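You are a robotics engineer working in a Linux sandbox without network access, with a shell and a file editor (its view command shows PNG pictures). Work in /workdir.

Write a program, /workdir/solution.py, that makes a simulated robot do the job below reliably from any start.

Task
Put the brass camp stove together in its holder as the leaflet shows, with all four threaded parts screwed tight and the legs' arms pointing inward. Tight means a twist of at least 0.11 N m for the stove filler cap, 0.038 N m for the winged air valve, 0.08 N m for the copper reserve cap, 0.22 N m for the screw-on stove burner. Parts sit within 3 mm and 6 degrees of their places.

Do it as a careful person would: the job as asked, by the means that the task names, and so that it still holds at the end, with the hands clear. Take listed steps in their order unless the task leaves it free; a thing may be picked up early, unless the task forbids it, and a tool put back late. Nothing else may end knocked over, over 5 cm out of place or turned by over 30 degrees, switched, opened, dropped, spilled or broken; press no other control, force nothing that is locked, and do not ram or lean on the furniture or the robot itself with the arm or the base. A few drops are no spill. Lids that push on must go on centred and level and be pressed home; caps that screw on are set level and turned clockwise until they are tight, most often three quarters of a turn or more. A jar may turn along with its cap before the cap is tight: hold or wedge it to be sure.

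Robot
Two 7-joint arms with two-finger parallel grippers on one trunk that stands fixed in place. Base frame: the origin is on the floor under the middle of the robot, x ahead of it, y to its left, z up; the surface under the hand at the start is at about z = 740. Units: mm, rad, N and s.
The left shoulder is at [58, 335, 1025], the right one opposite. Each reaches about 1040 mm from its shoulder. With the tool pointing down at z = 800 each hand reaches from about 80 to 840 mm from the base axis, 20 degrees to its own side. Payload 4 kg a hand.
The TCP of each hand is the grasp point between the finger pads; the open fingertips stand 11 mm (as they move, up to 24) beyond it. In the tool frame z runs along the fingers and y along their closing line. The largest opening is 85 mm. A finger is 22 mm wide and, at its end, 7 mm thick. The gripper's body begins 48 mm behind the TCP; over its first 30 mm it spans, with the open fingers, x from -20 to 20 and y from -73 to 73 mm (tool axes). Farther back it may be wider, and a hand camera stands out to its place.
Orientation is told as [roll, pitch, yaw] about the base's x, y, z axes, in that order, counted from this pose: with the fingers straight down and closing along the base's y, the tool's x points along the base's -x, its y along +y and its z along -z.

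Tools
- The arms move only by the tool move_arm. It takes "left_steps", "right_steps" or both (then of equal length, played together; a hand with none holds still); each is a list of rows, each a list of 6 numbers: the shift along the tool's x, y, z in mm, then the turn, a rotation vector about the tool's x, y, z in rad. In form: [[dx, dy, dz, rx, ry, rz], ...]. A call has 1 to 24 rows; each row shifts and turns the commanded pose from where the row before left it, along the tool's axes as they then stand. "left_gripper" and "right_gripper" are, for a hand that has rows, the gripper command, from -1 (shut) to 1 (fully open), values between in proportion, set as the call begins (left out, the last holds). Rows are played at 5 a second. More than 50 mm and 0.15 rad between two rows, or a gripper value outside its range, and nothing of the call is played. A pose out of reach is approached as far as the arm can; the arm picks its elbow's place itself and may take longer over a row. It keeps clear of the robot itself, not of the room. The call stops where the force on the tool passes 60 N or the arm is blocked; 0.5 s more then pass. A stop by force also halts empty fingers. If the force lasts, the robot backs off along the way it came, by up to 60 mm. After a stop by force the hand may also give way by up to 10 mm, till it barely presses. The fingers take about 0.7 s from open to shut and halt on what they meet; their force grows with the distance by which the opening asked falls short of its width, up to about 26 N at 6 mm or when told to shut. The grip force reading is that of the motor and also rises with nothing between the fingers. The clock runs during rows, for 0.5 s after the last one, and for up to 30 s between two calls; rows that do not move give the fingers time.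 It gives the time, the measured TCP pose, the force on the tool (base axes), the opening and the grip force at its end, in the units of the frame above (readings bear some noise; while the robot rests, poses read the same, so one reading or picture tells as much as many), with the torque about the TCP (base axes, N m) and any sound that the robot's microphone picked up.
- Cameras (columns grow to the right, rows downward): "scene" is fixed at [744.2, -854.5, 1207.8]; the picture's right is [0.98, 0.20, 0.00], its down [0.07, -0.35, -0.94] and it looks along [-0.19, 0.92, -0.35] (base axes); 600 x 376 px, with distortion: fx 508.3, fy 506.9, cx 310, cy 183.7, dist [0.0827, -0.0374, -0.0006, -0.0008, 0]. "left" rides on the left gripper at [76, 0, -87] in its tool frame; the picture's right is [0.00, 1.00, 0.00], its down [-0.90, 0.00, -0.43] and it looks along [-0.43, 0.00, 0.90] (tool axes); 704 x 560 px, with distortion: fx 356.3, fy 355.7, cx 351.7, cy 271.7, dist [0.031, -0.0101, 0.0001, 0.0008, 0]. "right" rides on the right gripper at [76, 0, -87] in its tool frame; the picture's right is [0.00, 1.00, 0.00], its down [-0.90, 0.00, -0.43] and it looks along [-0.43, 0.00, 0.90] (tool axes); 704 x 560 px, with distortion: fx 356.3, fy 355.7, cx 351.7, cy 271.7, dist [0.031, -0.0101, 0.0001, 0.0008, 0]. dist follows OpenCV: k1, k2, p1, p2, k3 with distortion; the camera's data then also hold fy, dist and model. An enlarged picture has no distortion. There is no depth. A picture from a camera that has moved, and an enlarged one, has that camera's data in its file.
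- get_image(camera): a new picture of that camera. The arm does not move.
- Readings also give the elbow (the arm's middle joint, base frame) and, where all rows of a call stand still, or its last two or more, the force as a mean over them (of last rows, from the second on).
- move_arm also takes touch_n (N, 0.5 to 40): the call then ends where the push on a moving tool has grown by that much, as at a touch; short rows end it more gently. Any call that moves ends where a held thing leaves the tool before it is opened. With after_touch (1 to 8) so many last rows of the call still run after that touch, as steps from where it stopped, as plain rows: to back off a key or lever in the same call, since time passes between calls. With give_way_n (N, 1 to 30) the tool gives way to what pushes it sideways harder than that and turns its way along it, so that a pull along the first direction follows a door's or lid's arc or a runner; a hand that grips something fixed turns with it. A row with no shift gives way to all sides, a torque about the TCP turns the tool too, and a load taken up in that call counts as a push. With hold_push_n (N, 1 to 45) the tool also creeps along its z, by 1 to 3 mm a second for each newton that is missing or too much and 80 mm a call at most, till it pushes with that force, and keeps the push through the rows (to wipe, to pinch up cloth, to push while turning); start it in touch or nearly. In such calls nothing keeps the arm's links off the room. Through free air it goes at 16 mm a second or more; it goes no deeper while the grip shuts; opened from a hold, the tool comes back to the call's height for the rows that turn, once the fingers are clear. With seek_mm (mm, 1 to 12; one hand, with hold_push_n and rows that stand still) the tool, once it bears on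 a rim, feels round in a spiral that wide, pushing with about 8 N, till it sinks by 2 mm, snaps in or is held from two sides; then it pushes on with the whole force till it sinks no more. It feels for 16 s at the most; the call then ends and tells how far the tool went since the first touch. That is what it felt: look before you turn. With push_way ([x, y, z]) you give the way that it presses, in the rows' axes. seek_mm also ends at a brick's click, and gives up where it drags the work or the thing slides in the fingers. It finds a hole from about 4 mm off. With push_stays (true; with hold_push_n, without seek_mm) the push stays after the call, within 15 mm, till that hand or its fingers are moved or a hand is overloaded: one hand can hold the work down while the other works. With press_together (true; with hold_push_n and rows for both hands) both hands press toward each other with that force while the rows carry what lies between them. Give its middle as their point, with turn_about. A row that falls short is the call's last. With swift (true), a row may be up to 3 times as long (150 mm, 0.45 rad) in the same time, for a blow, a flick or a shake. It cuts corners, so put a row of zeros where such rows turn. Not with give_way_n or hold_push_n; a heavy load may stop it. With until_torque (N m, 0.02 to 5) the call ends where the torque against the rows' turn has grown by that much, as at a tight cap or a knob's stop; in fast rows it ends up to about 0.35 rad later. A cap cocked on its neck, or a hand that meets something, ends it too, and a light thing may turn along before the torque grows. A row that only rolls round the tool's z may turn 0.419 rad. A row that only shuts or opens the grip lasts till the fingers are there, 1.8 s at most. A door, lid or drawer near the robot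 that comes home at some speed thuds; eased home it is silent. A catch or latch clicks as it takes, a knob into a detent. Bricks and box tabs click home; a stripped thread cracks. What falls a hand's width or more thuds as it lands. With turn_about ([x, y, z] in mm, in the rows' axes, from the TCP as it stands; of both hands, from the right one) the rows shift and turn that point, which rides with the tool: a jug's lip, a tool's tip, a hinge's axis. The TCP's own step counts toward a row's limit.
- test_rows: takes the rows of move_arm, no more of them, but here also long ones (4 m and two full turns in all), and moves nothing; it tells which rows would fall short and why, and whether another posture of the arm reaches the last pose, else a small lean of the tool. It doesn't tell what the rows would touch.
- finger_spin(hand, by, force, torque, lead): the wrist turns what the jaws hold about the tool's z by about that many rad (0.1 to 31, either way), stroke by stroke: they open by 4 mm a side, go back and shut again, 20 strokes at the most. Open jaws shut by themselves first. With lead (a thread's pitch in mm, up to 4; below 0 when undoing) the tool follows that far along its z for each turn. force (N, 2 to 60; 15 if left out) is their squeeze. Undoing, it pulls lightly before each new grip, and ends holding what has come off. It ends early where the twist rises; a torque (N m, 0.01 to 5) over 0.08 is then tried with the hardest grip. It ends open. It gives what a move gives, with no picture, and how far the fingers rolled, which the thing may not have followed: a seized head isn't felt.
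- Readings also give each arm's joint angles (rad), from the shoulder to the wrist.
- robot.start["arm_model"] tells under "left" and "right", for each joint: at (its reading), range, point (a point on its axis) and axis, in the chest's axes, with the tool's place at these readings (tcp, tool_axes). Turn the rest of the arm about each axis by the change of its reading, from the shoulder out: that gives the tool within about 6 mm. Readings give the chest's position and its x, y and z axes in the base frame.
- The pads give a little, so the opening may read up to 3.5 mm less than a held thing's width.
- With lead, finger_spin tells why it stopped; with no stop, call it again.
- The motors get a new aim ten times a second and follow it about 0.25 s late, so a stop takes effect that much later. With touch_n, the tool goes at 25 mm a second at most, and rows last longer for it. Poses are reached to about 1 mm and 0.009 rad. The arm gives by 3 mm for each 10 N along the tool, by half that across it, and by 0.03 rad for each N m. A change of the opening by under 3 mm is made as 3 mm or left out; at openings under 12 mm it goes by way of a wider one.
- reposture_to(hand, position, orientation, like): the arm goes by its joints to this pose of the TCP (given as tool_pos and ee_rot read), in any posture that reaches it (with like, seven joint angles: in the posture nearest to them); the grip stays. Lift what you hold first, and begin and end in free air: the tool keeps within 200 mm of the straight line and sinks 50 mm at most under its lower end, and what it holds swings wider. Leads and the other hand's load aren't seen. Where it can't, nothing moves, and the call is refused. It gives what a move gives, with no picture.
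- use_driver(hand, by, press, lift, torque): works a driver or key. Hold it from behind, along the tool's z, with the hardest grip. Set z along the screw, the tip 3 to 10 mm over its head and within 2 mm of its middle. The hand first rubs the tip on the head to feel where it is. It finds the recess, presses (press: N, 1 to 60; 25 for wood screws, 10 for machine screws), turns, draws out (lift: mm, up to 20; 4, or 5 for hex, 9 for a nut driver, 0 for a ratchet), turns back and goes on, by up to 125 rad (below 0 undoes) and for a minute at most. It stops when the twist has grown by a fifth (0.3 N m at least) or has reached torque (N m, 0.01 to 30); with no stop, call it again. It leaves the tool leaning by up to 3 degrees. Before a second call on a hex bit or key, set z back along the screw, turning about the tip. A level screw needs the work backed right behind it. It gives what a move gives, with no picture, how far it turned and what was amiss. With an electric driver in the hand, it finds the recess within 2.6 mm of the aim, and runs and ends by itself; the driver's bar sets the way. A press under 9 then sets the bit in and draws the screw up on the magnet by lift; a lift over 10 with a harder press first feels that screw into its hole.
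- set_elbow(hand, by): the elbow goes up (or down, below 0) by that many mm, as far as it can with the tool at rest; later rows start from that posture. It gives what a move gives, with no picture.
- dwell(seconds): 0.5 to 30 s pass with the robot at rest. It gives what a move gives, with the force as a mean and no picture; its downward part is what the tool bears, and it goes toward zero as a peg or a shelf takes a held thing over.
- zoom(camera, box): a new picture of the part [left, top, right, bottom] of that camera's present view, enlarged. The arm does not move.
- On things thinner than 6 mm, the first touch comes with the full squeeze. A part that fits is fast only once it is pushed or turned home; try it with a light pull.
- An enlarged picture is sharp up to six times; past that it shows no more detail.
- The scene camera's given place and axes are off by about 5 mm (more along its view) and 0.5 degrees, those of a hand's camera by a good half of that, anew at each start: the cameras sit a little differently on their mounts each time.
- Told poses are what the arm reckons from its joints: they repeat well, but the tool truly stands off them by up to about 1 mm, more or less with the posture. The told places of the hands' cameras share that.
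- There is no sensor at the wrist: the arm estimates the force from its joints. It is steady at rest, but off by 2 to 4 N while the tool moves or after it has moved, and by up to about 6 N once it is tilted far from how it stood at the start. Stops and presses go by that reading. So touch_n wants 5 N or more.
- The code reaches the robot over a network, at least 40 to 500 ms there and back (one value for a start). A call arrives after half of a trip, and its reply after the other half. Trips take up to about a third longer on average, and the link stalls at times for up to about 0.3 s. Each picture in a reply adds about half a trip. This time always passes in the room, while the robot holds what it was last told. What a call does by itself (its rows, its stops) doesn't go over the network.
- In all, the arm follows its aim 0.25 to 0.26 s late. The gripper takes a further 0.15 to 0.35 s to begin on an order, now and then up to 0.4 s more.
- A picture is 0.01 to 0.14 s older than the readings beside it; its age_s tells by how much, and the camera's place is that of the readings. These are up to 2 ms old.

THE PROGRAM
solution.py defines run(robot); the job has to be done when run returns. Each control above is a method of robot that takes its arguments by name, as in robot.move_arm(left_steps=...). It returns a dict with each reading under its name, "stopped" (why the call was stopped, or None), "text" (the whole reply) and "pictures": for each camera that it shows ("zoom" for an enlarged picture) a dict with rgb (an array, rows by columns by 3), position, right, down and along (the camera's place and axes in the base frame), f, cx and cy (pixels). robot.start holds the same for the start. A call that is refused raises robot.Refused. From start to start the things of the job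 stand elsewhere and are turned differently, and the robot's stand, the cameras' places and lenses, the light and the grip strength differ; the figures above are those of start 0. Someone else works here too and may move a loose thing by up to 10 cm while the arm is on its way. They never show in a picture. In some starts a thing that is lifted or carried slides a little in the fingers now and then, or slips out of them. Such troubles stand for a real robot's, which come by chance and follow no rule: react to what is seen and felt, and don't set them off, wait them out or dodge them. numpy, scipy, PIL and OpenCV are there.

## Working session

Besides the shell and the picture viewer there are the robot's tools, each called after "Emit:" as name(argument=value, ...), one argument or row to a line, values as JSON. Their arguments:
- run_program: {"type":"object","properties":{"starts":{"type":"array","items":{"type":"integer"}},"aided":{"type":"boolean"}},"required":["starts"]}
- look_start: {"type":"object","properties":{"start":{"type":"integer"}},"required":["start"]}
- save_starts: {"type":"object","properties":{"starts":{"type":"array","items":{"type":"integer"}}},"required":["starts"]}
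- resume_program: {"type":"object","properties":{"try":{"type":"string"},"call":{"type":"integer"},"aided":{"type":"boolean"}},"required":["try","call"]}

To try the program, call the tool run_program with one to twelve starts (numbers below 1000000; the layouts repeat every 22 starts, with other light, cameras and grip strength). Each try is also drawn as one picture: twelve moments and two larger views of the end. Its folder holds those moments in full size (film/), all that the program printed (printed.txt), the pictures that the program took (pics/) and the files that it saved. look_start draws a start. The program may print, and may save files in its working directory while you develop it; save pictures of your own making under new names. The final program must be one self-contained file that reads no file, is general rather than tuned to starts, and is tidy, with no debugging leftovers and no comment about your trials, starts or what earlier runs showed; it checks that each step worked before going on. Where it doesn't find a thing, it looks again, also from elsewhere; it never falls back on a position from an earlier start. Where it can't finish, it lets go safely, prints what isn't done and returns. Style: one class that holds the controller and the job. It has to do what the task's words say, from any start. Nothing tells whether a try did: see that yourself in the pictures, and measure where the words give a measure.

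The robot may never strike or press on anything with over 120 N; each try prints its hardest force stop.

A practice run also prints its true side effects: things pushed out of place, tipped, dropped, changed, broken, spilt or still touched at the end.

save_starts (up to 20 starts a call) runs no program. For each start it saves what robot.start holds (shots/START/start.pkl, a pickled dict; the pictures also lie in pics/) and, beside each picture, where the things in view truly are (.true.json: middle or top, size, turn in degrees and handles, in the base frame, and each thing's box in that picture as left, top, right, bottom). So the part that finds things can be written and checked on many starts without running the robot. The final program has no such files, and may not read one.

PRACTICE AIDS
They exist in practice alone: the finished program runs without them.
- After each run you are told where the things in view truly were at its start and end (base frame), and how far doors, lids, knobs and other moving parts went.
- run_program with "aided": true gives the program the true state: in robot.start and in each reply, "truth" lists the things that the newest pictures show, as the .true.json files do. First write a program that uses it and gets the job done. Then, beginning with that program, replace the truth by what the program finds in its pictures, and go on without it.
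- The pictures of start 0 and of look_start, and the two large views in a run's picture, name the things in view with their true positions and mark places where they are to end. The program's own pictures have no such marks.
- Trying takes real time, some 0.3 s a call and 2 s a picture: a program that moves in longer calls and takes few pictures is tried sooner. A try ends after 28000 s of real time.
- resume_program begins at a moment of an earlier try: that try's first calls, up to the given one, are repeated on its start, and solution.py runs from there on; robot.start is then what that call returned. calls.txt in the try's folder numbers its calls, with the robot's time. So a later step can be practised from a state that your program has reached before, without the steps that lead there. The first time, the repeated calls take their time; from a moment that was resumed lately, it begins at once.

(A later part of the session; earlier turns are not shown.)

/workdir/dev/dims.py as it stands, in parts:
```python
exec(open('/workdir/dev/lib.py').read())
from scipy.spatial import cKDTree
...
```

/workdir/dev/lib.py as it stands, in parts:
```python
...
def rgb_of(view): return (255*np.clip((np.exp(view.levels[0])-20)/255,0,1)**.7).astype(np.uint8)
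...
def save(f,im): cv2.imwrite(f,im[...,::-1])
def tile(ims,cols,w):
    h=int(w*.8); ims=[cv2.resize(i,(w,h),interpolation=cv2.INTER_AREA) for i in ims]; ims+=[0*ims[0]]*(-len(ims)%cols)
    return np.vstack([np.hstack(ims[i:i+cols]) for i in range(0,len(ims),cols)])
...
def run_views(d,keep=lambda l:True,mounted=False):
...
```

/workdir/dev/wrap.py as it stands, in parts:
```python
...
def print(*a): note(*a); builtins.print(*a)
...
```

Emit:
run_program(
  starts=[2,3,4,5,6,7,8,9,11,12,13,14],
)

```text
start 2: the program ran to its end; ended at 510 s after 272 calls; force stops 0; side effects: st reserve on the floor; picture: runs/024_start2/film.png
truly, at the start (base frame, mm): spirit cup middle [670.0, 67.0, 746.0], turned 70.0 degrees; inner flame cap middle [800.0, -44.0, 749.0], turned -35.0 degrees; black outer flame cap middle [551.0, -196.0, 752.0], turned 153.0 degrees; stove windshield middle [430.0, -125.0, 775.0], turned 170.0 degrees; stove leg middle [333.0, 8.0, 820.0], turned -133.0 degrees; stove leg middle [369.0, -26.0, 820.0], turned -133.0 degrees; stove leg middle [406.0, -60.0, 820.0], turned -133.0 degrees; iron pot ring middle [497.0, 112.0, 768.0], turned -43.0 degrees; stove filler cap middle [486.0, -186.0, 751.0], turned 28.0 degrees; winged air valve middle [777.0, -360.0, 746.0], turned 18.0 degrees; copper reserve cap middle [631.0, -349.0, 749.0], turned 126.0 degrees; screw-on stove burner middle [789.0, -244.0, 766.0], turned -32.0 degrees; stove frame board middle [436.0, 46.0, 756.0], turned -43.0 degrees; brass stove body middle [610.0, -49.0, 796.0], turned -45.0 degrees; stove leaflet middle [787.0, 187.0, 873.0], turned -40.0 degrees
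truly, at the end (base frame, mm): spirit cup middle [670.0, 67.0, 746.0], turned 70.0 degrees; inner flame cap middle [800.0, -44.0, 749.0], turned -35.0 degrees; black outer flame cap middle [551.0, -196.0, 752.0], turned 153.0 degrees; stove windshield middle [430.0, -125.0, 775.0], turned 170.0 degrees; stove leg middle [333.0, 8.0, 820.0], turned -133.0 degrees; stove leg middle [369.0, -26.0, 820.0], turned -133.0 degrees; stove leg middle [406.0, -60.0, 820.0], turned -133.0 degrees; iron pot ring middle [497.0, 112.0, 768.0], turned -43.0 degrees; stove filler cap middle [569.0, -81.0, 828.0], turned 23.0 degrees; winged air valve middle [777.0, -360.0, 746.0], turned 18.0 degrees; copper reserve cap middle [-34.0, -1447.0, 9.0], turned 4.0 degrees; screw-on stove burner middle [789.0, -244.0, 766.0], turned -32.0 degrees
truly, parts that move: light switch rocker turns from -7 (shut) to 7 (open) degrees: 7 at the start, 7 to 7 on the way, 7 at the end
Setback with the reserve cap: it slipped in the fingers.
Stopped: the reserve cap was not found.
Not done: reserve cap, air valve, spirit cup, burner, inner flame cap, outer flame cap, windshield, leg, leg, leg, pot ring.
calls 272 real 1135 sim 509.9

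start 3: the program ran to its end; ended at 750 s after 393 calls; force stops 0; side effects: none; picture: runs/024_start3/film.png
truly, at the start (base frame, mm): spirit cup middle [641.0, 184.0, 746.0], turned -138.0 degrees; inner flame cap middle [613.0, -257.0, 749.0], turned -97.0 degrees; black outer flame cap middle [670.0, 119.0, 752.0], turned -27.0 degrees; stove windshield middle [455.0, -71.0, 775.0], turned 34.0 degrees; stove leg middle [286.0, 120.0, 820.0], turned -133.0 degrees; stove leg middle [322.0, 86.0, 820.0], turned -133.0 degrees; stove leg middle [359.0, 52.0, 820.0], turned -133.0 degrees; iron pot ring middle [451.0, 224.0, 768.0], turned -43.0 degrees; stove filler cap middle [454.0, 17.0, 751.0], turned -139.0 degrees; winged air valve middle [579.0, -105.0, 758.0], turned -39.0 degrees; copper reserve cap middle [396.0, -35.0, 749.0], turned 1.0 degrees; screw-on stove burner middle [709.0, 32.0, 768.0], turned -173.0 degrees; brass stove body middle [575.0, 57.0, 796.0], turned -45.0 degrees; stove frame board middle [389.0, 158.0, 756.0], turned -43.0 degrees; stove leaflet middle [783.0, 274.0, 873.0], turned -39.0 degrees; stove burner board middle [679.0, -99.0, 751.0], turned -45.0 degrees
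truly, at the end (base frame, mm): spirit cup middle [641.0, 184.0, 746.0], turned -138.0 degrees; inner flame cap middle [613.0, -257.0, 749.0], turned -97.0 degrees; black outer flame cap middle [670.0, 119.0, 752.0], turned -27.0 degrees; stove windshield middle [452.0, -72.0, 775.0], turned 38.0 degrees; stove leg middle [286.0, 120.0, 820.0], turned -133.0 degrees; stove leg middle [322.0, 86.0, 820.0], turned -133.0 degrees; stove leg middle [359.0, 52.0, 820.0], turned -133.0 degrees; iron pot ring middle [451.0, 224.0, 768.0], turned -43.0 degrees; stove filler cap middle [534.0, 25.0, 828.0], turned -148.0 degrees; winged air valve middle [503.0, -23.0, 750.0], turned -114.0 degrees; copper reserve cap middle [555.0, 100.0, 824.0], turned 50.0 degrees; screw-on stove burner middle [708.0, 34.0, 768.0], turned 172.0 degrees
Setback with the filler cap: it is no longer where it was.
Setback with the air valve: there is no way to take hold of it.
Setback with the air valve: there is no way to take hold of it.
Setback with the air valve: there is no way to take hold of it.
Setback with the air valve: there is no way to take hold of it.
Setback with the air valve: there is no way to take hold of it.
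Setback with the air valve: there is no way to take hold of it.
Setback with the air valve: there is no way to take hold of it.
Stopped: SETBACKS.
Not done: air valve, spirit cup, burner, inner flame cap, outer flame cap, windshield, leg, leg, leg, pot ring.
calls 393 real 1448 sim 749.9

start 4: the program ran to its end; ended at 627 s after 331 calls; force stops 0; side effects: none; picture: runs/024_start4/film.png
truly, at the start (base frame, mm): spirit cup middle [485.0, 147.0, 758.0], turned 116.0 degrees; inner flame cap middle [805.0, 61.0, 749.0], turned -164.0 degrees; black outer flame cap middle [751.0, 105.0, 752.0], turned 57.0 degrees; stove windshield middle [530.0, -126.0, 775.0], turned -38.0 degrees; stove leg middle [416.0, 116.0, 820.0], turned -137.0 degrees; stove leg middle [450.0, 80.0, 820.0], turned -137.0 degrees; stove leg middle [484.0, 43.0, 820.0], turned -137.0 degrees; iron pot ring middle [589.0, 207.0, 768.0], turned -47.0 degrees; stove filler cap middle [686.0, -269.0, 751.0], turned -49.0 degrees; winged air valve middle [596.0, -74.0, 746.0], turned 159.0 degrees; copper reserve cap middle [803.0, -17.0, 761.0], turned 8.0 degrees; screw-on stove burner middle [911.0, -171.0, 757.0], turned 46.0 degrees; stove frame board middle [523.0, 146.0, 756.0], turned -47.0 degrees; brass stove body middle [681.0, 22.0, 796.0], turned -45.0 degrees; stove leaflet middle [873.0, 274.0, 873.0], turned -46.0 degrees
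truly, at the end (base frame, mm): spirit cup middle [485.0, 147.0, 758.0], turned 116.0 degrees; inner flame cap middle [805.0, 61.0, 749.0], turned -164.0 degrees; black outer flame cap middle [751.0, 105.0, 752.0], turned 57.0 degrees; stove windshield middle [530.0, -126.0, 775.0], turned -38.0 degrees; stove leg middle [416.0, 116.0, 820.0], turned -137.0 degrees; stove leg middle [450.0, 80.0, 820.0], turned -137.0 degrees; stove leg middle [484.0, 43.0, 820.0], turned -137.0 degrees; iron pot ring middle [589.0, 207.0, 768.0], turned -47.0 degrees; stove filler cap middle [640.0, -10.0, 828.0], turned -53.0 degrees; winged air valve middle [596.0, -74.0, 746.0], turned 159.0 degrees; copper reserve cap middle [661.0, 65.0, 824.0], turned 109.0 degrees; screw-on stove burner middle [911.0, -171.0, 757.0], turned 46.0 degrees
Setback with the air valve: there is no way to take hold of it.
Setback with the air valve: there is no way to take hold of it.
Setback with the air valve: there is no way to take hold of it.
Setback with the air valve: there is no way to take hold of it.
Setback with the air valve: there is no way to take hold of it.
Setback with the air valve: there is no way to take hold of it.
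Setback with the air valve: there is no way to take hold of it.
Setback with the air valve: there is no way to take hold of it.
Stopped: SETBACKS.
Not done: air valve, spirit cup, burner, inner flame cap, outer flame cap, windshield, leg, leg, leg, pot ring.
calls 331 real 1213 sim 626.6

start 5: the program ran to its end; ended at 1653 s after 814 calls; force stops 0; side effects: none; picture: runs/024_start5/film.png
truly, at the start (base frame, mm): spirit cup middle [404.0, 226.0, 758.0], turned -80.0 degrees; inner flame cap middle [234.0, -200.0, 749.0], turned 119.0 degrees; black outer flame cap middle [580.0, -66.0, 752.0], turned 178.0 degrees; stove windshield middle [308.0, -27.0, 775.0], turned -51.0 degrees; stove leg middle [322.0, 216.0, 820.0], turned 179.0 degrees; stove leg middle [320.0, 166.0, 820.0], turned 179.0 degrees; stove leg middle [319.0, 116.0, 820.0], turned 179.0 degrees; iron pot ring middle [509.0, 162.0, 768.0], turned -91.0 degrees; stove filler cap middle [581.0, -192.0, 751.0], turned -129.0 degrees; winged air valve middle [357.0, -290.0, 746.0], turned 24.0 degrees; copper reserve cap middle [471.0, -292.0, 749.0], turned 110.0 degrees; screw-on stove burner middle [569.0, 16.0, 757.0], turned 101.0 degrees; stove burner board middle [410.0, -200.0, 751.0], turned -90.0 degrees; stove frame board middle [419.0, 164.0, 756.0], turned -91.0 degrees; brass stove body middle [447.0, -16.0, 796.0], turned -90.0 degrees; green t-shirt middle [710.0, -384.0, 775.0], its own corners (two of the hem, then the upper outer ends) [[715.0, -303.0, 742.0], [733.0, -379.0, 741.0], [612.0, -400.0, 741.0], [783.0, -323.0, 743.0]], the middle of its top edge [658.0, -476.0, 742.0], 17% lying open
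truly, at the end (base frame, mm): spirit cup middle [440.0, -10.0, 833.0], turned -4.0 degrees; black outer flame cap middle [440.0, -10.0, 882.0], turned 146.0 degrees; stove windshield middle [439.0, -10.0, 850.0], turned -19.0 degrees; stove leg middle [495.0, -11.0, 851.0], turned 0.0 degrees; stove leg middle [412.0, 38.0, 851.0], turned 119.0 degrees; stove leg middle [411.0, -58.0, 851.0], turned -120.0 degrees; iron pot ring middle [439.0, -12.0, 914.0], turned -91.0 degrees; stove filler cap middle [395.0, -10.0, 828.0], turned -15.0 degrees; winged air valve middle [395.0, -10.0, 842.0], turned 14.0 degrees; screw-on stove burner middle [440.0, -10.0, 857.0], turned -148.0 degrees; stove burner board middle [410.0, -200.0, 751.0], turned -90.0 degrees
truly, parts that move: light switch rocker turns from -7 (shut) to 7 (open) degrees: 7 at the start, 7 to 7 on the way, 7 at the end
Setback with the air valve: no clear way.
The stove is put together.
calls 814 real 2260 sim 1653.2

start 6: the program ran to its end; ended at 1277 s after 832 calls; force stops 0; side effects: none; picture: runs/024_start6/film.png
truly, at the start (base frame, mm): spirit cup middle [430.0, 1.0, 746.0], turned -60.0 degrees; inner flame cap middle [824.0, -114.0, 749.0], turned 0.0 degrees; black outer flame cap middle [778.0, -143.0, 764.0], turned 8.0 degrees; stove windshield middle [386.0, 209.0, 787.0], turned -44.0 degrees; stove leg middle [335.0, 170.0, 820.0], turned -134.0 degrees; stove leg middle [371.0, 136.0, 820.0], turned -134.0 degrees; stove leg middle [407.0, 101.0, 820.0], turned -134.0 degrees; iron pot ring middle [501.0, 271.0, 768.0], turned -44.0 degrees; stove filler cap middle [701.0, 151.0, 751.0], turned 125.0 degrees; winged air valve middle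 [561.0, -45.0, 746.0], turned 101.0 degrees; copper reserve cap middle [727.0, 29.0, 761.0], turned -30.0 degrees; screw-on stove burner middle [530.0, 30.0, 764.0], turned -153.0 degrees; stove frame board middle [439.0, 206.0, 756.0], turned -44.0 degrees; brass stove body middle [610.0, 93.0, 796.0], turned -45.0 degrees; stove leaflet middle [824.0, 292.0, 873.0], turned -35.0 degrees
truly, at the end (base frame, mm): spirit cup middle [586.0, 85.0, 840.0], turned 3.0 degrees; inner flame cap middle [824.0, -114.0, 749.0], turned 0.0 degrees; black outer flame cap middle [778.0, -143.0, 764.0], turned 8.0 degrees; stove windshield middle [386.0, 209.0, 787.0], turned -44.0 degrees; stove leg middle [335.0, 170.0, 820.0], turned -134.0 degrees; stove leg middle [371.0, 136.0, 820.0], turned -134.0 degrees; stove leg middle [407.0, 101.0, 820.0], turned -134.0 degrees; iron pot ring middle [501.0, 271.0, 768.0], turned -44.0 degrees; stove filler cap middle [554.0, 54.0, 839.0], turned 170.0 degrees; winged air valve middle [555.0, 55.0, 853.0], turned 25.0 degrees; copper reserve cap middle [573.0, 129.0, 829.0], turned -89.0 degrees; screw-on stove burner middle [588.0, -47.0, 757.0], turned 160.0 degrees; stove frame board middle [439.0, 206.0, 756.0], turned -44.0 degrees
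Setback with the spirit cup: the fingers met something on the way to it.
Stopped: the spirit cup could not be brought onto its seat.
Not done: spirit cup, burner, inner flame cap, outer flame cap, windshield, leg, leg, leg, pot ring.
calls 832 real 2030 sim 1276.8

start 7: the program ran to its end; ended at 936 s after 463 calls; force stops 0; side effects: none; picture: runs/024_start7/film.png
truly, at the start (base frame, mm): spirit cup middle [586.0, -17.0, 746.0], turned 163.0 degrees; inner flame cap middle [705.0, -168.0, 761.0], turned 90.0 degrees; black outer flame cap middle [979.0, -23.0, 752.0], turned -133.0 degrees; stove windshield middle [529.0, 168.0, 787.0], turned 54.0 degrees; stove leg middle [467.0, 127.0, 820.0], turned -132.0 degrees; stove leg middle [504.0, 93.0, 820.0], turned -132.0 degrees; stove leg middle [541.0, 60.0, 820.0], turned -132.0 degrees; iron pot ring middle [631.0, 232.0, 768.0], turned -42.0 degrees; stove filler cap middle [861.0, 103.0, 751.0], turned 158.0 degrees; winged air valve middle [698.0, -267.0, 746.0], turned -168.0 degrees; copper reserve cap middle [959.0, -143.0, 749.0], turned 11.0 degrees; screw-on stove burner middle [627.0, -130.0, 757.0], turned 56.0 degrees; stove frame board middle [571.0, 166.0, 756.0], turned -42.0 degrees; brass stove body middle [716.0, 57.0, 796.0], turned -45.0 degrees; stove burner board middle [826.0, -147.0, 751.0], turned -44.0 degrees
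truly, at the end (base frame, mm): spirit cup middle [586.0, -17.0, 746.0], turned 163.0 degrees; inner flame cap middle [705.0, -168.0, 761.0], turned 90.0 degrees; black outer flame cap middle [979.0, -23.0, 752.0], turned -133.0 degrees; stove windshield middle [529.0, 168.0, 787.0], turned 54.0 degrees; stove leg middle [467.0, 127.0, 820.0], turned -132.0 degrees; stove leg middle [504.0, 93.0, 820.0], turned -132.0 degrees; stove leg middle [541.0, 60.0, 820.0], turned -132.0 degrees; iron pot ring middle [631.0, 232.0, 768.0], turned -42.0 degrees; stove filler cap middle [675.0, 25.0, 828.0], turned 81.0 degrees; winged air valve middle [677.0, -154.0, 746.0], turned -39.0 degrees; copper reserve cap middle [696.0, 100.0, 824.0], turned 57.0 degrees; screw-on stove burner middle [627.0, -130.0, 757.0], turned 57.0 degrees
Setback with the air valve: the fingers did not close on it as they should.
Setback with the air valve: there is no way to take hold of it.
Setback with the air valve: there is no way to take hold of it.
Setback with the air valve: there is no way to take hold of it.
Setback with the air valve: there is no way to take hold of it.
Setback with the air valve: there is no way to take hold of it.
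Setback with the air valve: there is no way to take hold of it.
Setback with the air valve: there is no way to take hold of it.
Stopped: SETBACKS.
Not done: air valve, spirit cup, burner, inner flame cap, outer flame cap, windshield, leg, leg, leg, pot ring.
calls 463 real 1676 sim 935.6

start 8: the program ran to its end; ended at 1014 s after 541 calls; force stops 0; side effects: none; picture: runs/024_start8/film.png
truly, at the start (base frame, mm): spirit cup middle [428.0, 168.0, 758.0], turned 114.0 degrees; inner flame cap middle [764.0, 130.0, 749.0], turned 119.0 degrees; black outer flame cap middle [542.0, -58.0, 752.0], turned -133.0 degrees; stove windshield middle [453.0, 49.0, 775.0], turned 138.0 degrees; stove leg middle [324.0, 171.0, 820.0], turned -135.0 degrees; stove leg middle [360.0, 135.0, 820.0], turned -135.0 degrees; stove leg middle [395.0, 100.0, 820.0], turned -135.0 degrees; iron pot ring middle [492.0, 269.0, 768.0], turned -45.0 degrees; stove filler cap middle [689.0, 169.0, 751.0], turned 11.0 degrees; winged air valve middle [664.0, -64.0, 758.0], turned 102.0 degrees; copper reserve cap middle [754.0, -35.0, 761.0], turned -3.0 degrees; screw-on stove burner middle [528.0, 18.0, 757.0], turned 130.0 degrees; stove frame board middle [429.0, 205.0, 756.0], turned -45.0 degrees; brass stove body middle [610.0, 93.0, 796.0], turned -45.0 degrees; stove leaflet middle [817.0, 340.0, 873.0], turned -61.0 degrees; stove burner board middle [739.0, -100.0, 751.0], turned -65.0 degrees
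truly, at the end (base frame, mm): spirit cup middle [428.0, 168.0, 758.0], turned 114.0 degrees; inner flame cap middle [764.0, 130.0, 749.0], turned 119.0 degrees; black outer flame cap middle [542.0, -58.0, 752.0], turned -133.0 degrees; stove windshield middle [453.0, 49.0, 775.0], turned 138.0 degrees; stove leg middle [324.0, 171.0, 820.0], turned -135.0 degrees; stove leg middle [360.0, 135.0, 820.0], turned -135.0 degrees; stove leg middle [395.0, 100.0, 820.0], turned -135.0 degrees; iron pot ring middle [492.0, 269.0, 768.0], turned -45.0 degrees; stove filler cap middle [569.0, 60.0, 828.0], turned 19.0 degrees; winged air valve middle [569.0, 60.0, 842.0], turned 180.0 degrees; copper reserve cap middle [590.0, 135.0, 824.0], turned -36.0 degrees; screw-on stove burner middle [528.0, 18.0, 757.0], turned 130.0 degrees; stove frame board middle [429.0, 205.0, 756.0], turned -45.0 degrees
Setback with the air valve: the hand has no room the way it holds it.
Setback with the spirit cup: there is no way to take hold of it.
Setback with the spirit cup: there is no way to take hold of it.
Setback with the spirit cup: there is no way to take hold of it.
Setback with the spirit cup: there is no way to take hold of it.
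Setback with the spirit cup: there is no way to take hold of it.
Setback with the spirit cup: there is no way to take hold of it.
Setback with the spirit cup: there is no way to take hold of it.
Stopped: SETBACKS.
Not done: spirit cup, burner, inner flame cap, outer flame cap, windshield, leg, leg, leg, pot ring.
calls 541 real 1795 sim 1013.5

start 9: the program ran to its end; ended at 1387 s after 837 calls; force stops 0; side effects: none; picture: runs/024_start9/film.png
truly, at the start (base frame, mm): spirit cup middle [441.0, 25.0, 746.0], turned 123.0 degrees; inner flame cap middle [652.0, -190.0, 749.0], turned -11.0 degrees; black outer flame cap middle [775.0, -36.0, 764.0], turned -123.0 degrees; stove windshield middle [475.0, 229.0, 787.0], turned -43.0 degrees; stove leg middle [425.0, 189.0, 820.0], turned -133.0 degrees; stove leg middle [462.0, 155.0, 820.0], turned -133.0 degrees; stove leg middle [498.0, 121.0, 820.0], turned -133.0 degrees; iron pot ring middle [589.0, 294.0, 768.0], turned -43.0 degrees; stove filler cap middle [491.0, -20.0, 751.0], turned -119.0 degrees; winged air valve middle [741.0, -235.0, 746.0], turned 72.0 degrees; copper reserve cap middle [693.0, -83.0, 761.0], turned 128.0 degrees; screw-on stove burner middle [588.0, -52.0, 757.0], turned -148.0 degrees; stove frame board middle [528.0, 227.0, 756.0], turned -43.0 degrees; brass stove body middle [681.0, 93.0, 796.0], turned -45.0 degrees; stove burner board middle [753.0, -82.0, 751.0], turned -44.0 degrees
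truly, at the end (base frame, mm): spirit cup middle [672.0, 91.0, 833.0], turned 122.0 degrees; black outer flame cap middle [671.0, 91.0, 882.0], turned -79.0 degrees; stove windshield middle [672.0, 91.0, 850.0], turned 1.0 degrees; stove leg middle [712.0, 131.0, 851.0], turned 44.0 degrees; stove leg middle [618.0, 107.0, 851.0], turned 164.0 degrees; stove leg middle [685.0, 38.0, 851.0], turned -75.0 degrees; iron pot ring middle [671.0, 92.0, 914.0], turned -45.0 degrees; stove filler cap middle [640.0, 60.0, 828.0], turned -99.0 degrees; winged air valve middle [640.0, 60.0, 842.0], turned 14.0 degrees; copper reserve cap middle [661.0, 135.0, 824.0], turned 106.0 degrees; screw-on stove burner middle [672.0, 92.0, 857.0], turned -165.0 degrees
Setback with the leg: no clear way.
Setback with the leg: no clear way.
Setback with the leg: no clear way.
Setback with the leg: no clear way.
Setback with the leg: no clear way.
Setback with the leg: no clear way.
The stove is put together.
calls 837 real 2095 sim 1387.1

start 11: the program ran to its end; ended at 1594 s after 747 calls; force stops 0; side effects: none; picture: runs/024_start11/film.png
truly, at the start (base frame, mm): spirit cup middle [473.0, 99.0, 758.0], turned -132.0 degrees; inner flame cap middle [785.0, -292.0, 761.0], turned 41.0 degrees; black outer flame cap middle [711.0, -376.0, 752.0], turned -9.0 degrees; stove windshield middle [384.0, -47.0, 782.0], turned -143.0 degrees; stove leg middle [432.0, 25.0, 820.0], turned -130.0 degrees; stove leg middle [471.0, -7.0, 820.0], turned -130.0 degrees; stove leg middle [509.0, -39.0, 820.0], turned -130.0 degrees; iron pot ring middle [591.0, 138.0, 768.0], turned -40.0 degrees; stove filler cap middle [629.0, -286.0, 751.0], turned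 42.0 degrees; winged air valve middle [562.0, -89.0, 746.0], turned 56.0 degrees; copper reserve cap middle [530.0, -141.0, 749.0], turned 61.0 degrees; screw-on stove burner middle [950.0, -184.0, 757.0], turned 119.0 degrees; stove frame board middle [533.0, 69.0, 756.0], turned -40.0 degrees; brass stove body middle [681.0, -49.0, 796.0], turned -45.0 degrees
truly, at the end (base frame, mm): spirit cup middle [473.0, 99.0, 758.0], turned -132.0 degrees; inner flame cap middle [785.0, -292.0, 761.0], turned 41.0 degrees; black outer flame cap middle [711.0, -376.0, 752.0], turned -9.0 degrees; stove windshield middle [384.0, -47.0, 782.0], turned -143.0 degrees; stove leg middle [432.0, 25.0, 820.0], turned -130.0 degrees; stove leg middle [471.0, -7.0, 820.0], turned -130.0 degrees; stove leg middle [510.0, -39.0, 820.0], turned -130.0 degrees; iron pot ring middle [591.0, 138.0, 768.0], turned -40.0 degrees; stove filler cap middle [639.0, -81.0, 832.0], turned -105.0 degrees; winged air valve middle [562.0, -89.0, 746.0], turned 56.0 degrees; copper reserve cap middle [523.0, -141.0, 749.0], turned 64.0 degrees; screw-on stove burner middle [950.0, -184.0, 757.0], turned 119.0 degrees
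Setback with the filler cap: it is no longer where it was.
Setback with the filler cap: the hand has no room the way it holds it.
Setback with the filler cap: it is no longer where it was.
Setback with the filler cap: it is no longer where it was.
Setback with the filler cap: there is no way to take hold of it.
Setback with the filler cap: there is no way to take hold of it.
Setback with the filler cap: there is no way to take hold of it.
Setback with the filler cap: there is no way to take hold of it.
Stopped: SETBACKS.
Not done: filler cap, reserve cap, air valve, spirit cup, burner, inner flame cap, outer flame cap, windshield, leg, leg, leg, pot ring.
calls 747 real 2556 sim 1594.0

start 12: the program ran to its end; ended at 1256 s after 593 calls; force stops 0; side effects: none; picture: runs/024_start12/film.png
truly, at the start (base frame, mm): spirit cup middle [456.0, -78.0, 746.0], turned -53.0 degrees; inner flame cap middle [686.0, -264.0, 749.0], turned -59.0 degrees; black outer flame cap middle [714.0, 83.0, 752.0], turned -78.0 degrees; stove windshield middle [383.0, 134.0, 787.0], turned -47.0 degrees; stove leg middle [330.0, 98.0, 820.0], turned -137.0 degrees; stove leg middle [364.0, 61.0, 820.0], turned -137.0 degrees; stove leg middle [399.0, 25.0, 820.0], turned -137.0 degrees; iron pot ring middle [502.0, 190.0, 768.0], turned -47.0 degrees; stove filler cap middle [791.0, -244.0, 751.0], turned 170.0 degrees; winged air valve middle [530.0, -153.0, 746.0], turned 144.0 degrees; copper reserve cap middle [901.0, -73.0, 749.0], turned 6.0 degrees; screw-on stove burner middle [546.0, -126.0, 757.0], turned -117.0 degrees; stove frame board middle [436.0, 129.0, 756.0], turned -47.0 degrees; brass stove body middle [610.0, 22.0, 796.0],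 turned -45.0 degrees; stove burner board middle [744.0, -117.0, 751.0], turned -40.0 degrees
truly, at the end (base frame, mm): spirit cup middle [601.0, 22.0, 833.0], turned -69.0 degrees; inner flame cap middle [686.0, -264.0, 749.0], turned -59.0 degrees; black outer flame cap middle [714.0, 83.0, 752.0], turned -78.0 degrees; stove windshield middle [383.0, 134.0, 787.0], turned -47.0 degrees; stove leg middle [331.0, 98.0, 820.0], turned -137.0 degrees; stove leg middle [365.0, 62.0, 820.0], turned -137.0 degrees; stove leg middle [399.0, 25.0, 820.0], turned -137.0 degrees; iron pot ring middle [502.0, 190.0, 768.0], turned -47.0 degrees; stove filler cap middle [569.0, -10.0, 828.0], turned 168.0 degrees; winged air valve middle [569.0, -10.0, 842.0], turned -166.0 degrees; copper reserve cap middle [590.0, 65.0, 824.0], turned -20.0 degrees; screw-on stove burner middle [408.0, -35.0, 766.0], turned -99.0 degrees
Setback with the reserve cap: no clear way.
Setback with the burner: it slipped in the fingers.
Setback with the burner: there is no way to take hold of it.
Setback with the burner: there is no way to take hold of it.
Setback with the burner: there is no way to take hold of it.
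Setback with the burner: there is no way to take hold of it.
Setback with the burner: there is no way to take hold of it.
Setback with the burner: there is no way to take hold of it.
Stopped: SETBACKS.
Not done: burner, inner flame cap, outer flame cap, windshield, leg, leg, leg, pot ring.
calls 593 real 2406 sim 1255.3

start 13: the program ran to its end; ended at 1292 s after 733 calls; force stops 0; side effects: none; picture: runs/024_start13/film.png
truly, at the start (base frame, mm): spirit cup middle [381.0, 134.0, 758.0], turned -177.0 degrees; inner flame cap middle [569.0, -248.0, 749.0], turned 11.0 degrees; black outer flame cap middle [568.0, -81.0, 758.0], turned -36.0 degrees; stove windshield middle [357.0, -50.0, 781.0], turned 24.0 degrees; stove leg middle [295.0, 109.0, 820.0], turned -132.0 degrees; stove leg middle [332.0, 75.0, 820.0], turned -132.0 degrees; stove leg middle [369.0, 42.0, 820.0], turned -132.0 degrees; iron pot ring middle [458.0, 215.0, 768.0], turned -42.0 degrees; stove filler cap middle [424.0, -91.0, 751.0], turned 103.0 degrees; winged air valve middle [509.0, -210.0, 746.0], turned -75.0 degrees; copper reserve cap middle [498.0, -144.0, 749.0], turned -118.0 degrees; screw-on stove burner middle [839.0, -105.0, 758.0], turned -177.0 degrees; stove frame board middle [398.0, 148.0, 756.0], turned -42.0 degrees; brass stove body middle [575.0, 57.0, 796.0], turned -45.0 degrees; stove burner board middle [678.0, -97.0, 751.0], turned -44.0 degrees; stove leaflet middle [752.0, 262.0, 873.0], turned -50.0 degrees
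truly, at the end (base frame, mm): spirit cup middle [330.0, 115.0, 758.0], turned -177.0 degrees; inner flame cap middle [569.0, -248.0, 749.0], turned 11.0 degrees; black outer flame cap middle [568.0, -81.0, 758.0], turned -36.0 degrees; stove windshield middle [357.0, -50.0, 781.0], turned 24.0 degrees; stove leg middle [295.0, 109.0, 820.0], turned -132.0 degrees; stove leg middle [332.0, 75.0, 820.0], turned -132.0 degrees; stove leg middle [369.0, 42.0, 820.0], turned -132.0 degrees; iron pot ring middle [458.0, 215.0, 768.0], turned -42.0 degrees; stove filler cap middle [534.0, 24.0, 828.0], turned 65.0 degrees; winged air valve middle [534.0, 24.0, 842.0], turned 166.0 degrees; copper reserve cap middle [554.0, 99.0, 824.0], turned -99.0 degrees; screw-on stove burner middle [839.0, -105.0, 758.0], turned -177.0 degrees
Setback with the air valve: no clear way.
Setback with the spirit cup: the fingers did not close on it as they should.
Setback with the spirit cup: no clear way.
Setback with the spirit cup: no clear way.
Setback with the spirit cup: no clear way.
Setback with the spirit cup: no clear way.
Setback with the spirit cup: no clear way.
Setback with the spirit cup: no clear way.
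Stopped: SETBACKS.
Not done: spirit cup, burner, inner flame cap, outer flame cap, windshield, leg, leg, leg, pot ring.
calls 733 real 2067 sim 1292.3

start 14: the program ran to its end; ended at 636 s after 219 calls; force stops 0; side effects: none; picture: runs/024_start14/film.png
truly, at the start (base frame, mm): spirit cup middle [439.0, -160.0, 746.0], turned -57.0 degrees; inner flame cap middle [629.0, 69.0, 749.0], turned 77.0 degrees; black outer flame cap middle [491.0, -80.0, 752.0], turned -82.0 degrees; stove windshield middle [407.0, 93.0, 787.0], turned -47.0 degrees; stove leg middle [354.0, 58.0, 820.0], turned -137.0 degrees; stove leg middle [388.0, 21.0, 820.0], turned -137.0 degrees; stove leg middle [422.0, -16.0, 820.0], turned -137.0 degrees; iron pot ring middle [526.0, 148.0, 768.0], turned -47.0 degrees; stove filler cap middle [841.0, -91.0, 751.0], turned -81.0 degrees; winged air valve middle [524.0, -149.0, 746.0], turned -23.0 degrees; copper reserve cap middle [690.0, -114.0, 751.0], turned -135.0 degrees; screw-on stove burner middle [579.0, -316.0, 757.0], turned 1.0 degrees; stove frame board middle [460.0, 87.0, 756.0], turned -47.0 degrees; brass stove body middle [610.0, -49.0, 796.0], turned -45.0 degrees
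truly, at the end (base frame, mm): spirit cup middle [439.0, -160.0, 746.0], turned -57.0 degrees; inner flame cap middle [629.0, 69.0, 749.0], turned 77.0 degrees; black outer flame cap middle [491.0, -80.0, 752.0], turned -82.0 degrees; stove windshield middle [407.0, 93.0, 787.0], turned -47.0 degrees; stove leg middle [354.0, 58.0, 820.0], turned -137.0 degrees; stove leg middle [388.0, 21.0, 820.0], turned -137.0 degrees; stove leg middle [422.0, -16.0, 820.0], turned -137.0 degrees; iron pot ring middle [526.0, 148.0, 768.0], turned -47.0 degrees; stove filler cap middle [569.0, -81.0, 828.0], turned 2.0 degrees; winged air valve middle [524.0, -149.0, 746.0], turned -23.0 degrees; copper reserve cap middle [690.0, -114.0, 751.0], turned -135.0 degrees; screw-on stove burner middle [579.0, -316.0, 757.0], turned 1.0 degrees
truly, parts that move: light switch rocker turns from -7 (shut) to 7 (open) degrees: 7 at the start, 7 to 7 on the way, 7 at the end
Setback with the filler cap: no clear way.
Setback with the reserve cap: there is no way to take hold of it.
Setback with the reserve cap: there is no way to take hold of it.
Setback with the reserve cap: there is no way to take hold of it.
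Setback with the reserve cap: there is no way to take hold of it.
Setback with the reserve cap: there is no way to take hold of it.
Setback with the reserve cap: there is no way to take hold of it.
Setback with the reserve cap: there is no way to take hold of it.
Stopped: SETBACKS.
Not done: reserve cap, air valve, spirit cup, burner, inner flame cap, outer flame cap, windshield, leg, leg, leg, pot ring.
calls 219 real 1980 sim 635.6
```

```bash
cd /workdir; cat > dev/lg <<'E'
#!/bin/sh
# lg RUN FROM TO : log lines between calls
awk -v a=$2 -v b=$3 '{ if ($1 ~ /^[0-9]+$/) c=$1; if (c>=a && c<=b) print }' /workdir/runs/$1/log.txt | grep -v -E '^ *[0-9]+ +[0-9]+  body \[' | cut -c1-170
E
chmod +x dev/lg; dev/lg 024_start2 140 272; echo; dev/lg 024_start12 440 560 | head -50
```

```text
 142   265  tight? True [0.22, 0.21, 0.37, 0.11] 4 25.5
 144   267 == filler cap real 913
 151   272  found r [567.9 -80.1 816.1] tilt 0.8 misfit [ 0.4 -0.7  0.8  0. ] [2, 0.66, 0.72, 0.95]
 151   272 == reserve cap real 919
 157   280  found r [ 629.6 -348.5  739.1] tilt 1.2 moved 3 [2, 0.7, 0.76, 0.66]
 157   280  plan r seat cost 14 w 23 gap 6 lean 1/0 tip [-0.   0.   1.8] 1s
 165   290  reach: part moved [-0.9 -0.3 -0.4] err [-0.1 -0.4  0.6]
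 167   293  picked 22.9
Setback with the reserve cap: it slipped in the fingers.
 168   295  RECOVER 0.0 30.0
 169   296    right=-0.7186400937866354 [ 619.  -261.8  920.3] F [-0.8 -0.3  1. ] Mz -0.09 gap 11.9  heard: thud, thud, thud
 170   297 == reserve cap real 941
 178   311 UNWIND None [3.061, -1.056, 1.628, 1.714, 1.405, 1.915, -0.906]
hunt reserve cap [([615, -159, 771], 0.0), ([604, -133, 772], 0.0)]
 193   353  WEAK r [ 605.3 -169.1  761.8] tilt 74.3 moved 23 [3, 0.05, 0.27, 0.0, 'unsure']
 203   378  WEAK r [ 603.3 -129.3  763.4] tilt 28.6 moved 14 [3, 0.06, 0.34, 0.01]
 216   415  WEAK r [691.9 -57.5 767.4] tilt 47.2 moved 9 [3, 0.05, 0.24, 0.01]
 225   432  WEAK r [630.  -93.2 780. ] tilt 145.9 moved 12 [3, 0.09, 0.53, 0.04, 'unsure']
hunt reserve cap [([343, -298, 747], 0.01)]
 271   504  WEAK r [ 353.9 -289.5  731.4] tilt 17.2 moved 21 [3, 0.02, 0.13, 0.0]
Stopped: the reserve cap was not found.
 271   504  RECOVER 11.9 0.0
Not done: reserve cap, air valve, spirit cup, burner, inner flame cap, outer flame cap, windshield, leg, leg, leg, pot ring.
calls 272 real 1135 sim 509.9

 461   873  tight? False [0.12, 0.17, 0.13, 0.19, 0.22, 0.21, 0.26, 0.25] 20 3.9
 466   881    until=0.24 [569.1  -9.9 866.4] F [-1.6  0.7 -0.1] Mz -0.11 gap 24.9 r3 the torque grew by the a
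 479   897  tight? True [0.04, 0.1, 0.05, 0.14, 0.15, 0.16, 0.14, 0.46] 9 3.9
 481   899 == air valve real 1584
 488   907  found r [568.9 -10.1 830.8] tilt 0.3 misfit [ 0.1 -0.4  0.3  0. ] [2, 0.6, 0.67, 0.91]
 488   907 == spirit cup real 1591
 498   931  found r [455.2 -76.8 738. ] tilt 0.2 moved 1 [3, 0.49, 0.52, 0.88]
 498   931  plan r seat cost 13 w 48 gap 6 lean 0/0 tip [-0.   0.   1.3] 2s
 507   949  reach: part moved [ 0.1 -0.9 -0.7] err [-0.  -0.2  0.3]
 509   952  picked 48.4
 513   957  held [-0.4 -0.8 -0.4] [-0.3  0.2  0. ] 0.63 426
 518   965    touch=5 [599.8  20.4 848.8] F [-2.2  1.3  5.3] Mz -0.06 gap 48.4 
 518   965  let go at [-0.2  0.  77.8]
 520   968 == spirit cup real 1652
 527   978  found r [601.3  21.1 826.2] tilt 0.1 misfit [ 0.2 -0.7  0.1  0. ] [2, 0.65, 0.71, 0.92]
 527   978 == burner real 1663
 533   987  found r [ 566.8 -140.7  748.2] tilt 71.6 moved 2 [2, 0.49, 0.54, 0.8]
 533   987  plan r [457.1 -63.  740. ] cost 36 w 38 gap 6 lean 32/40 tip [-5.1 -0.  32.6] 4s
 542  1007  reach: part moved [ 1.1  0.8 -0.8] err [ 0.2 -0.5  0. ]
 544  1010  picked 38.1
Setback with the burner: it slipped in the fingers.
 545  1013  RECOVER 0.0 25.9
 547  1016 == burner real 1713
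hunt burner [([408, -35, 766], 0.43), ([387, -16, 774], 0.05)]
```

```bash
cd /workdir; dev/lg 024_start6 60 520 | grep -v -E 'reach:|picked'; grep -c UNWIND runs/024*/log.txt
```

```text
  68   157  WEAK l [533.5  25.2 771.9] tilt 46.3 moved 17 [3, 0.23, 0.25, 0.69, 'unsure']
  78   180  WEAK l [697.8 136.5 746.7] tilt 83.7 moved 4 [3, 0.11, 0.21, 0.27, 'unsure']
  84   191  found l [430.5   1.1 739.6] tilt 0.1 moved 1 [2, 0.61, 0.67, 0.62]
  84   191 == filler cap real 826
  90   200  found l [701.8 150.4 740.3] tilt 0.5 moved 2 [2, 0.66, 0.73, 0.88]
  90   200  plan l seat cost 14 w 25 gap 6 lean 0/0 tip [0. 0. 1.] 1s
 105   219  held [-0.3  0.5  0.2] [ 0.3 -0.4 -0. ] 0.75 256
 110   225    touch=5 [569.2  61.  845.2] F [0.8 1.9 3.2] Mz 0.12 gap 25.6 r6 the force on the tool ch
 110   225  let go at [ -0.5 -45.1  71.6]
 112   228 == filler cap real 864
 119   235  found l [569.7  61.  820.6] tilt 1.2 misfit [0.2 3.7 1.2 0. ] [2, 0.79, 0.86, 0.96]
 160   319    until=0.24 [569.3  59.  841. ] F [1.3 0.6 0.8] Mz -0.16 gap 25.2 r2 the torque grew by the a
 164   324  tight? True [0.12, 0.31, 0.25, 0.26] 4 25.6
 165   327    until=0.24 [569.6  59.9 840.1] F [1.3 1.8 0.8] Mz -0.14 gap 25.2 r9 the torque grew by the a
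 166   328  tight? True [0.44] 1 25.2
 168   331 == filler cap real 980
 175   337  found l [569.4  60.3 817.2] tilt 1.0 misfit [0.4 0.3 1.  0. ] [2, 0.78, 0.85, 0.96]
 175   337 == reserve cap real 986
 181   344  found l [728.2  28.9 752.7] tilt 0.9 moved 1 [2, 0.68, 0.74, 0.93]
 181   344  plan l seat cost 19 w 23 gap 6 lean 6/5 tip [-0.7  0.   0.8] 1s
 195   362  held [-1.  -0.3 -0.3] [-0.1 -0.8 -0. ] 0.81 229
 198   367    touch=5 [590.2 137.1 843.9] F [-0.6  0.3  2. ] Mz 0.03 gap 22.9 r7 the force on the tool ch
 198   367  let go at [-39.1  22.7  70.3]
 200   370 == reserve cap real 1021
 207   376  found l [590.4 135.6 819.2] tilt 0.6 misfit [0.3 4.2 0.6 0. ] [2, 0.76, 0.83, 0.8]
 256   478    until=0.24 [589.6 136.  840.4] F [-0.3  0.6  0.7] Mz -0.11 gap 22.9 r2 the torque grew by the a
 260   482  tight? True [0.13, 0.15, 0.3, 0.11] 4 22.3
 261   483    until=0.24 [589.6 136.6 840.2] F [-1.6  1.5  1.9] Mz -0.14 gap 22.9 r2 the torque grew by the a
 265   487  tight? False [0.01, 0.16, 0.14, 0.05] 4 22.9
 266   488    until=0.24 [590.2 136.4 839.8] F [-1.   1.1  1.8] Mz 0.03 gap 22.9 r3 the torque grew by the a
 270   493  tight? True [0.14, 0.14, 0.11, 0.19] 4 22.9
 272   495 == reserve cap real 1167
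 279   501  found l [590.5 135.7 815.3] tilt 0.6 misfit [0.4 0.5 0.6 0. ] [2, 0.79, 0.85, 0.82]
 279   501 == air valve real 1174
 285   511  found l [553.3 -47.1 750.3] tilt 114.5 moved 2 [2, 0.69, 0.76, 0.79]
 285   511  plan l [563.2 -87.6 750.3] cost 16 w 25 gap 6 lean 1/1 tip [ 0.   2.7 16.8] 2s
 296   532    touch=5 [567.3 -44.1 763.6] F [0.5 1.1 1.7] Mz -0.01 gap 36.7 r8 the force on the tool ch
 302   542  held [0.2 0.2 1.9] [ 0.1 -1.5  0. ] 0.78 176
 305   547    touch=5 [548.7 -87.9 764.9] F [-0.3  1.4  1.9] Mz -0.02 gap 24.8 r12 the force on the tool ch
 305   547  let go at [ 101.8 -154.     0.2]
 307   550 == air valve real 1215
 313   556  found l [564.3 -87.6 750.8] tilt 114.7 moved 2 [2, 0.72, 0.79, 0.82]
 313   556  plan l seat cost 111 w 25 gap 6 lean 50/65 tip [ 0.  -2.   6.5] 3s
 322   570    touch=5 [539.4 -87.8 763.4] F [-3.1  2.7 -0.6] Mz -0.5 gap 36.7 r8 the force on the tool ch
 330   582  held [-1.7  0.3  1.7] [0.  0.4 0.4] 0.64 318
 335   588    touch=5 [557.2  81.7 854.8] F [-2.8  0.5 -1.1] Mz 0.25 gap 25.2 r5 the force on the tool ch
 336   605    hold_=8 seek_=3 [556.2  79.7 850.2] F [ 1.6 -1.2  6.1] Mz 0.55 gap 24.8  ince the first touch: [-1.0, -1.9, -1.0]
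 338   607    touch=5 [556.7  81.1 850.7] F [ 0.4 -0.3  9.9] Mz 0.35 gap 24.8 
 338   607  let go at [  0.5 -46.3  85.7]
 340   610 == air valve real 1288
 347   618  found l [569.   60.6 834.2] tilt 1.0 misfit [0.4 3.  1.  0. ] [2, 0.58, 0.65, 0.94]
 382   671    until=0.24 [569.5  60.6 866. ] F [3.5 0.4 1.3] Mz -0.03 gap 24.8 
 383   673    until=0.24 [569.7  60.6 866. ] F [ 4.6 -0.1  1.1] Mz -0.08 gap 24.8 
 388   681    until=0.24 [569.1  61.3 866.4] F [-1.3 -1.1  1.7] Mz -0.12 gap 24.8 
 389   683    until=0.24 [569.1  61.2 865.9] F [-0.9 -1.1  1.1] Mz -0.04 gap 24.8 
 394   692    until=0.24 [568.8  61.3 866.4] F [ 2.7 -1.1  1.8] Mz 0.02 gap 24.8 
 395   693    until=0.24 [569.1  62.3 866.2] F [0.1 1.1 1.9] Mz -0.07 gap 24.8 r5 the torque grew by the a
 407   706  tight? True [0.05, 0.07, -0.09, 0.01, -0.04, 0.16, 0.17, 0.42] 8 4.0
 409   709 == air valve real 1395
 416   715  found l [569.1  61.2 831.7] tilt 5.7 misfit [0.8 0.7 5.7 0. ] [2, 0.52, 0.58, 0.96]
 416   715 == spirit cup real 1403
 422   725  found l [430.3   1.2 739.8] tilt 0.2 moved 0 [2, 0.69, 0.76, 0.64]
 422   725  plan l seat cost 12 w 48 gap 6 lean 0/0 tip [ 0.  -0.   1.2] 2s
 434   741 UNWIND None [0.702, 0.808, 0.536, 1.215, -0.452, 1.229, 1.909]
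 440   756  held [ 0.5 -0.3  0.1] [ 0.9 -2.2  0.1] 0.65 408
 445   762    touch=5 [601.2  92.3 871.9] F [1.2 1.3 1.4] Mz -0.04 gap 48.1 r4 the force on the tool ch
 446   772    hold_=8 seek_=3 [602.7  86.9 855.4] F [0.4 1.2 2. ] Mz 0.15 gap 48.1 r3 it sank and bears again, ince the first touch: [1.3, -5.0, -16.5]
 448   774    touch=5 [601.9  91.7 855.4] F [-0.6 -1.3  1.8] Mz -0.07 gap 48.1 r3 the force on the tool ch
 448   774  let go at [ 1.  -0.4 81. ]
 450   778 == spirit cup real 1477
 457   785  found l [601.2  90.2 833.5] tilt 5.6 misfit [5.2 1.3 5.6 0. ] [2, 0.66, 0.71, 0.94]
 457   785  plan l seat cost 14 w 48 gap 6 lean 6/0 tip [ 0.  -0.  -0.7] 1s
 471   802  held [-0.4 -0.3  0.6] [ 0.7 -0.3  0. ] 0.62 447
 476   807    touch=5 [598.7  87.5 869.8] F [0.3 0.9 2.8] Mz 0.01 gap 46.8 r4 the force on the tool ch
 477   813    hold_=8 seek_=3 [599.8  90.8 854.6] F [-0.3  0.   2. ] Mz -0.03 gap 46.8 r3 it sank and bears again, since the first touch: [1.2, 3.0, -15.1]
 479   816    touch=5 [600.1  89.2 854.8] F [0.1 1.4 1.1] Mz 0.02 gap 46.8 r3 the force on the tool ch
 479   816  let go at [ 0.   2.3 79.2]
 481   818 == spirit cup real 1522
 488   825  found l [600.   89.2 833.6] tilt 5.3 misfit [4.2 0.6 5.3 0. ] [2, 0.68, 0.74, 0.92]
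 488   825  plan l seat cost 14 w 48 gap 6 lean 5/0 tip [-0.   0.  -0.8] 1s
 502   842  held [-0.3 -0.2  0.6] [ 0.2  0.2 -0. ] 0.61 449
 504   846    touch=5 [597.9  87.5 869.8] F [0.2 0.2 2.4] Mz -0.03 gap 47.2 r5 the force on the tool ch
 505   852    hold_=8 seek_=3 [598.7  90.1 854.6] F [ 0.5 -0.1  2.3] Mz -0.01 gap 47.2 r3 it sank and bears again, since the first touch: [0.9, 2.6, -15.2]
 507   853    touch=5 [598.3  88.7 854.8] F [1.1 2.3 5.4] Mz -0.18 gap 47.2 
 507   853  let go at [ 0.2  1.3 78.7]
 509   856 == spirit cup real 1563
 516   862  found l [598.5  89.6 833.5] tilt 5.2 misfit [4.  0.8 5.2 0. ] [2, 0.67, 0.73, 0.92]
 516   862  plan l seat cost 14 w 48 gap 6 lean 5/0 tip [-0.   0.  -0.7] 1s
runs/024_start11/log.txt:1
runs/024_start12/log.txt:0
runs/024_start13/log.txt:2
runs/024_start14/log.txt:0
runs/024_start2/log.txt:1
runs/024_start3/log.txt:1
runs/024_start4/log.txt:0
runs/024_start5/log.txt:1
runs/024_start6/log.txt:1
runs/024_start7/log.txt:0
runs/024_start8/log.txt:0
runs/024_start9/log.txt:0
```

```bash
cd /workdir; cat > dev/pv.py <<'E'
"""pv.py RUN FROM TO [cols w] : tile pictures between calls, with the believed outline"""
exec(open('/workdir/dev/lib.py').read())
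a,b=int(sys.argv[2]),int(sys.argv[3]); cols=int(sys.argv[4]) if len(sys.argv)>4 else 4; w=int(sys.argv[5]) if len(sys.argv)>5 else 400
V=run_views('/workdir/runs/'+sys.argv[1],lambda l:a<=l['call']<=b,True)
ims=[]
for v in V:
    im=rgb_of(v).copy(); cv2.putText(im,f"{v.log['call']} {v.camera}",(8,34),0,1.1,(0,255,255),2); ims.append(im)
save('/tmp/a.png',tile(ims,cols,w)); print(len(ims))
E
python3 dev/pv.py 024_start6 340 417 4 450; dev/lg 024_start6 345 416; sed -n 392,412p runs/024_start6/calls.txt | tr '\n' ';'
```

```text
7
 347   618  found l [569.   60.6 834.2] tilt 1.0 misfit [0.4 3.  1.  0. ] [2, 0.58, 0.65, 0.94]
 356   630  reach: part moved [-0.2  0.3  0.1] err [0.1 1.2 0. ]
 382   671    until=0.24 [569.5  60.6 866. ] F [3.5 0.4 1.3] Mz -0.03 gap 24.8 
 383   673    until=0.24 [569.7  60.6 866. ] F [ 4.6 -0.1  1.1] Mz -0.08 gap 24.8 
 388   681    until=0.24 [569.1  61.3 866.4] F [-1.3 -1.1  1.7] Mz -0.12 gap 24.8 
 389   683    until=0.24 [569.1  61.2 865.9] F [-0.9 -1.1  1.1] Mz -0.04 gap 24.8 
 394   692    until=0.24 [568.8  61.3 866.4] F [ 2.7 -1.1  1.8] Mz 0.02 gap 24.8 
 395   693    until=0.24 [569.1  62.3 866.2] F [0.1 1.1 1.9] Mz -0.07 gap 24.8 r5 the torque grew by the a
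 407   706  tight? True [0.05, 0.07, -0.09, 0.01, -0.04, 0.16, 0.17, 0.42] 8 4.0
 409   709 == air valve real 1395
 416   715  found l [569.1  61.2 831.7] tilt 5.7 misfit [0.8 0.7 5.7 0. ] [2, 0.52, 0.58, 0.96]
 416   715 == spirit cup real 1403
392 688.3 s move_arm;393 689.5 s move_arm;394 691.5 s move_arm;395 693.1 s move_arm;396 694.5 s move_arm;397 696.7 s move_arm;398 697.5 s move_arm;399 699.1 s move_arm;400 700.0 s move_arm;401 700.8 s move_arm;402 701.6 s move_arm;403 702.5 s move_arm;404 703.3 s move_arm;405 704.1 s move_arm;406 705.0 s move_arm;407 705.8 s move_arm;408 707.4 s move_arm;409 708.9 s move_arm;410 710.1 s move_arm;411 711.3 s dwell;412 711.4 s zoom;
```

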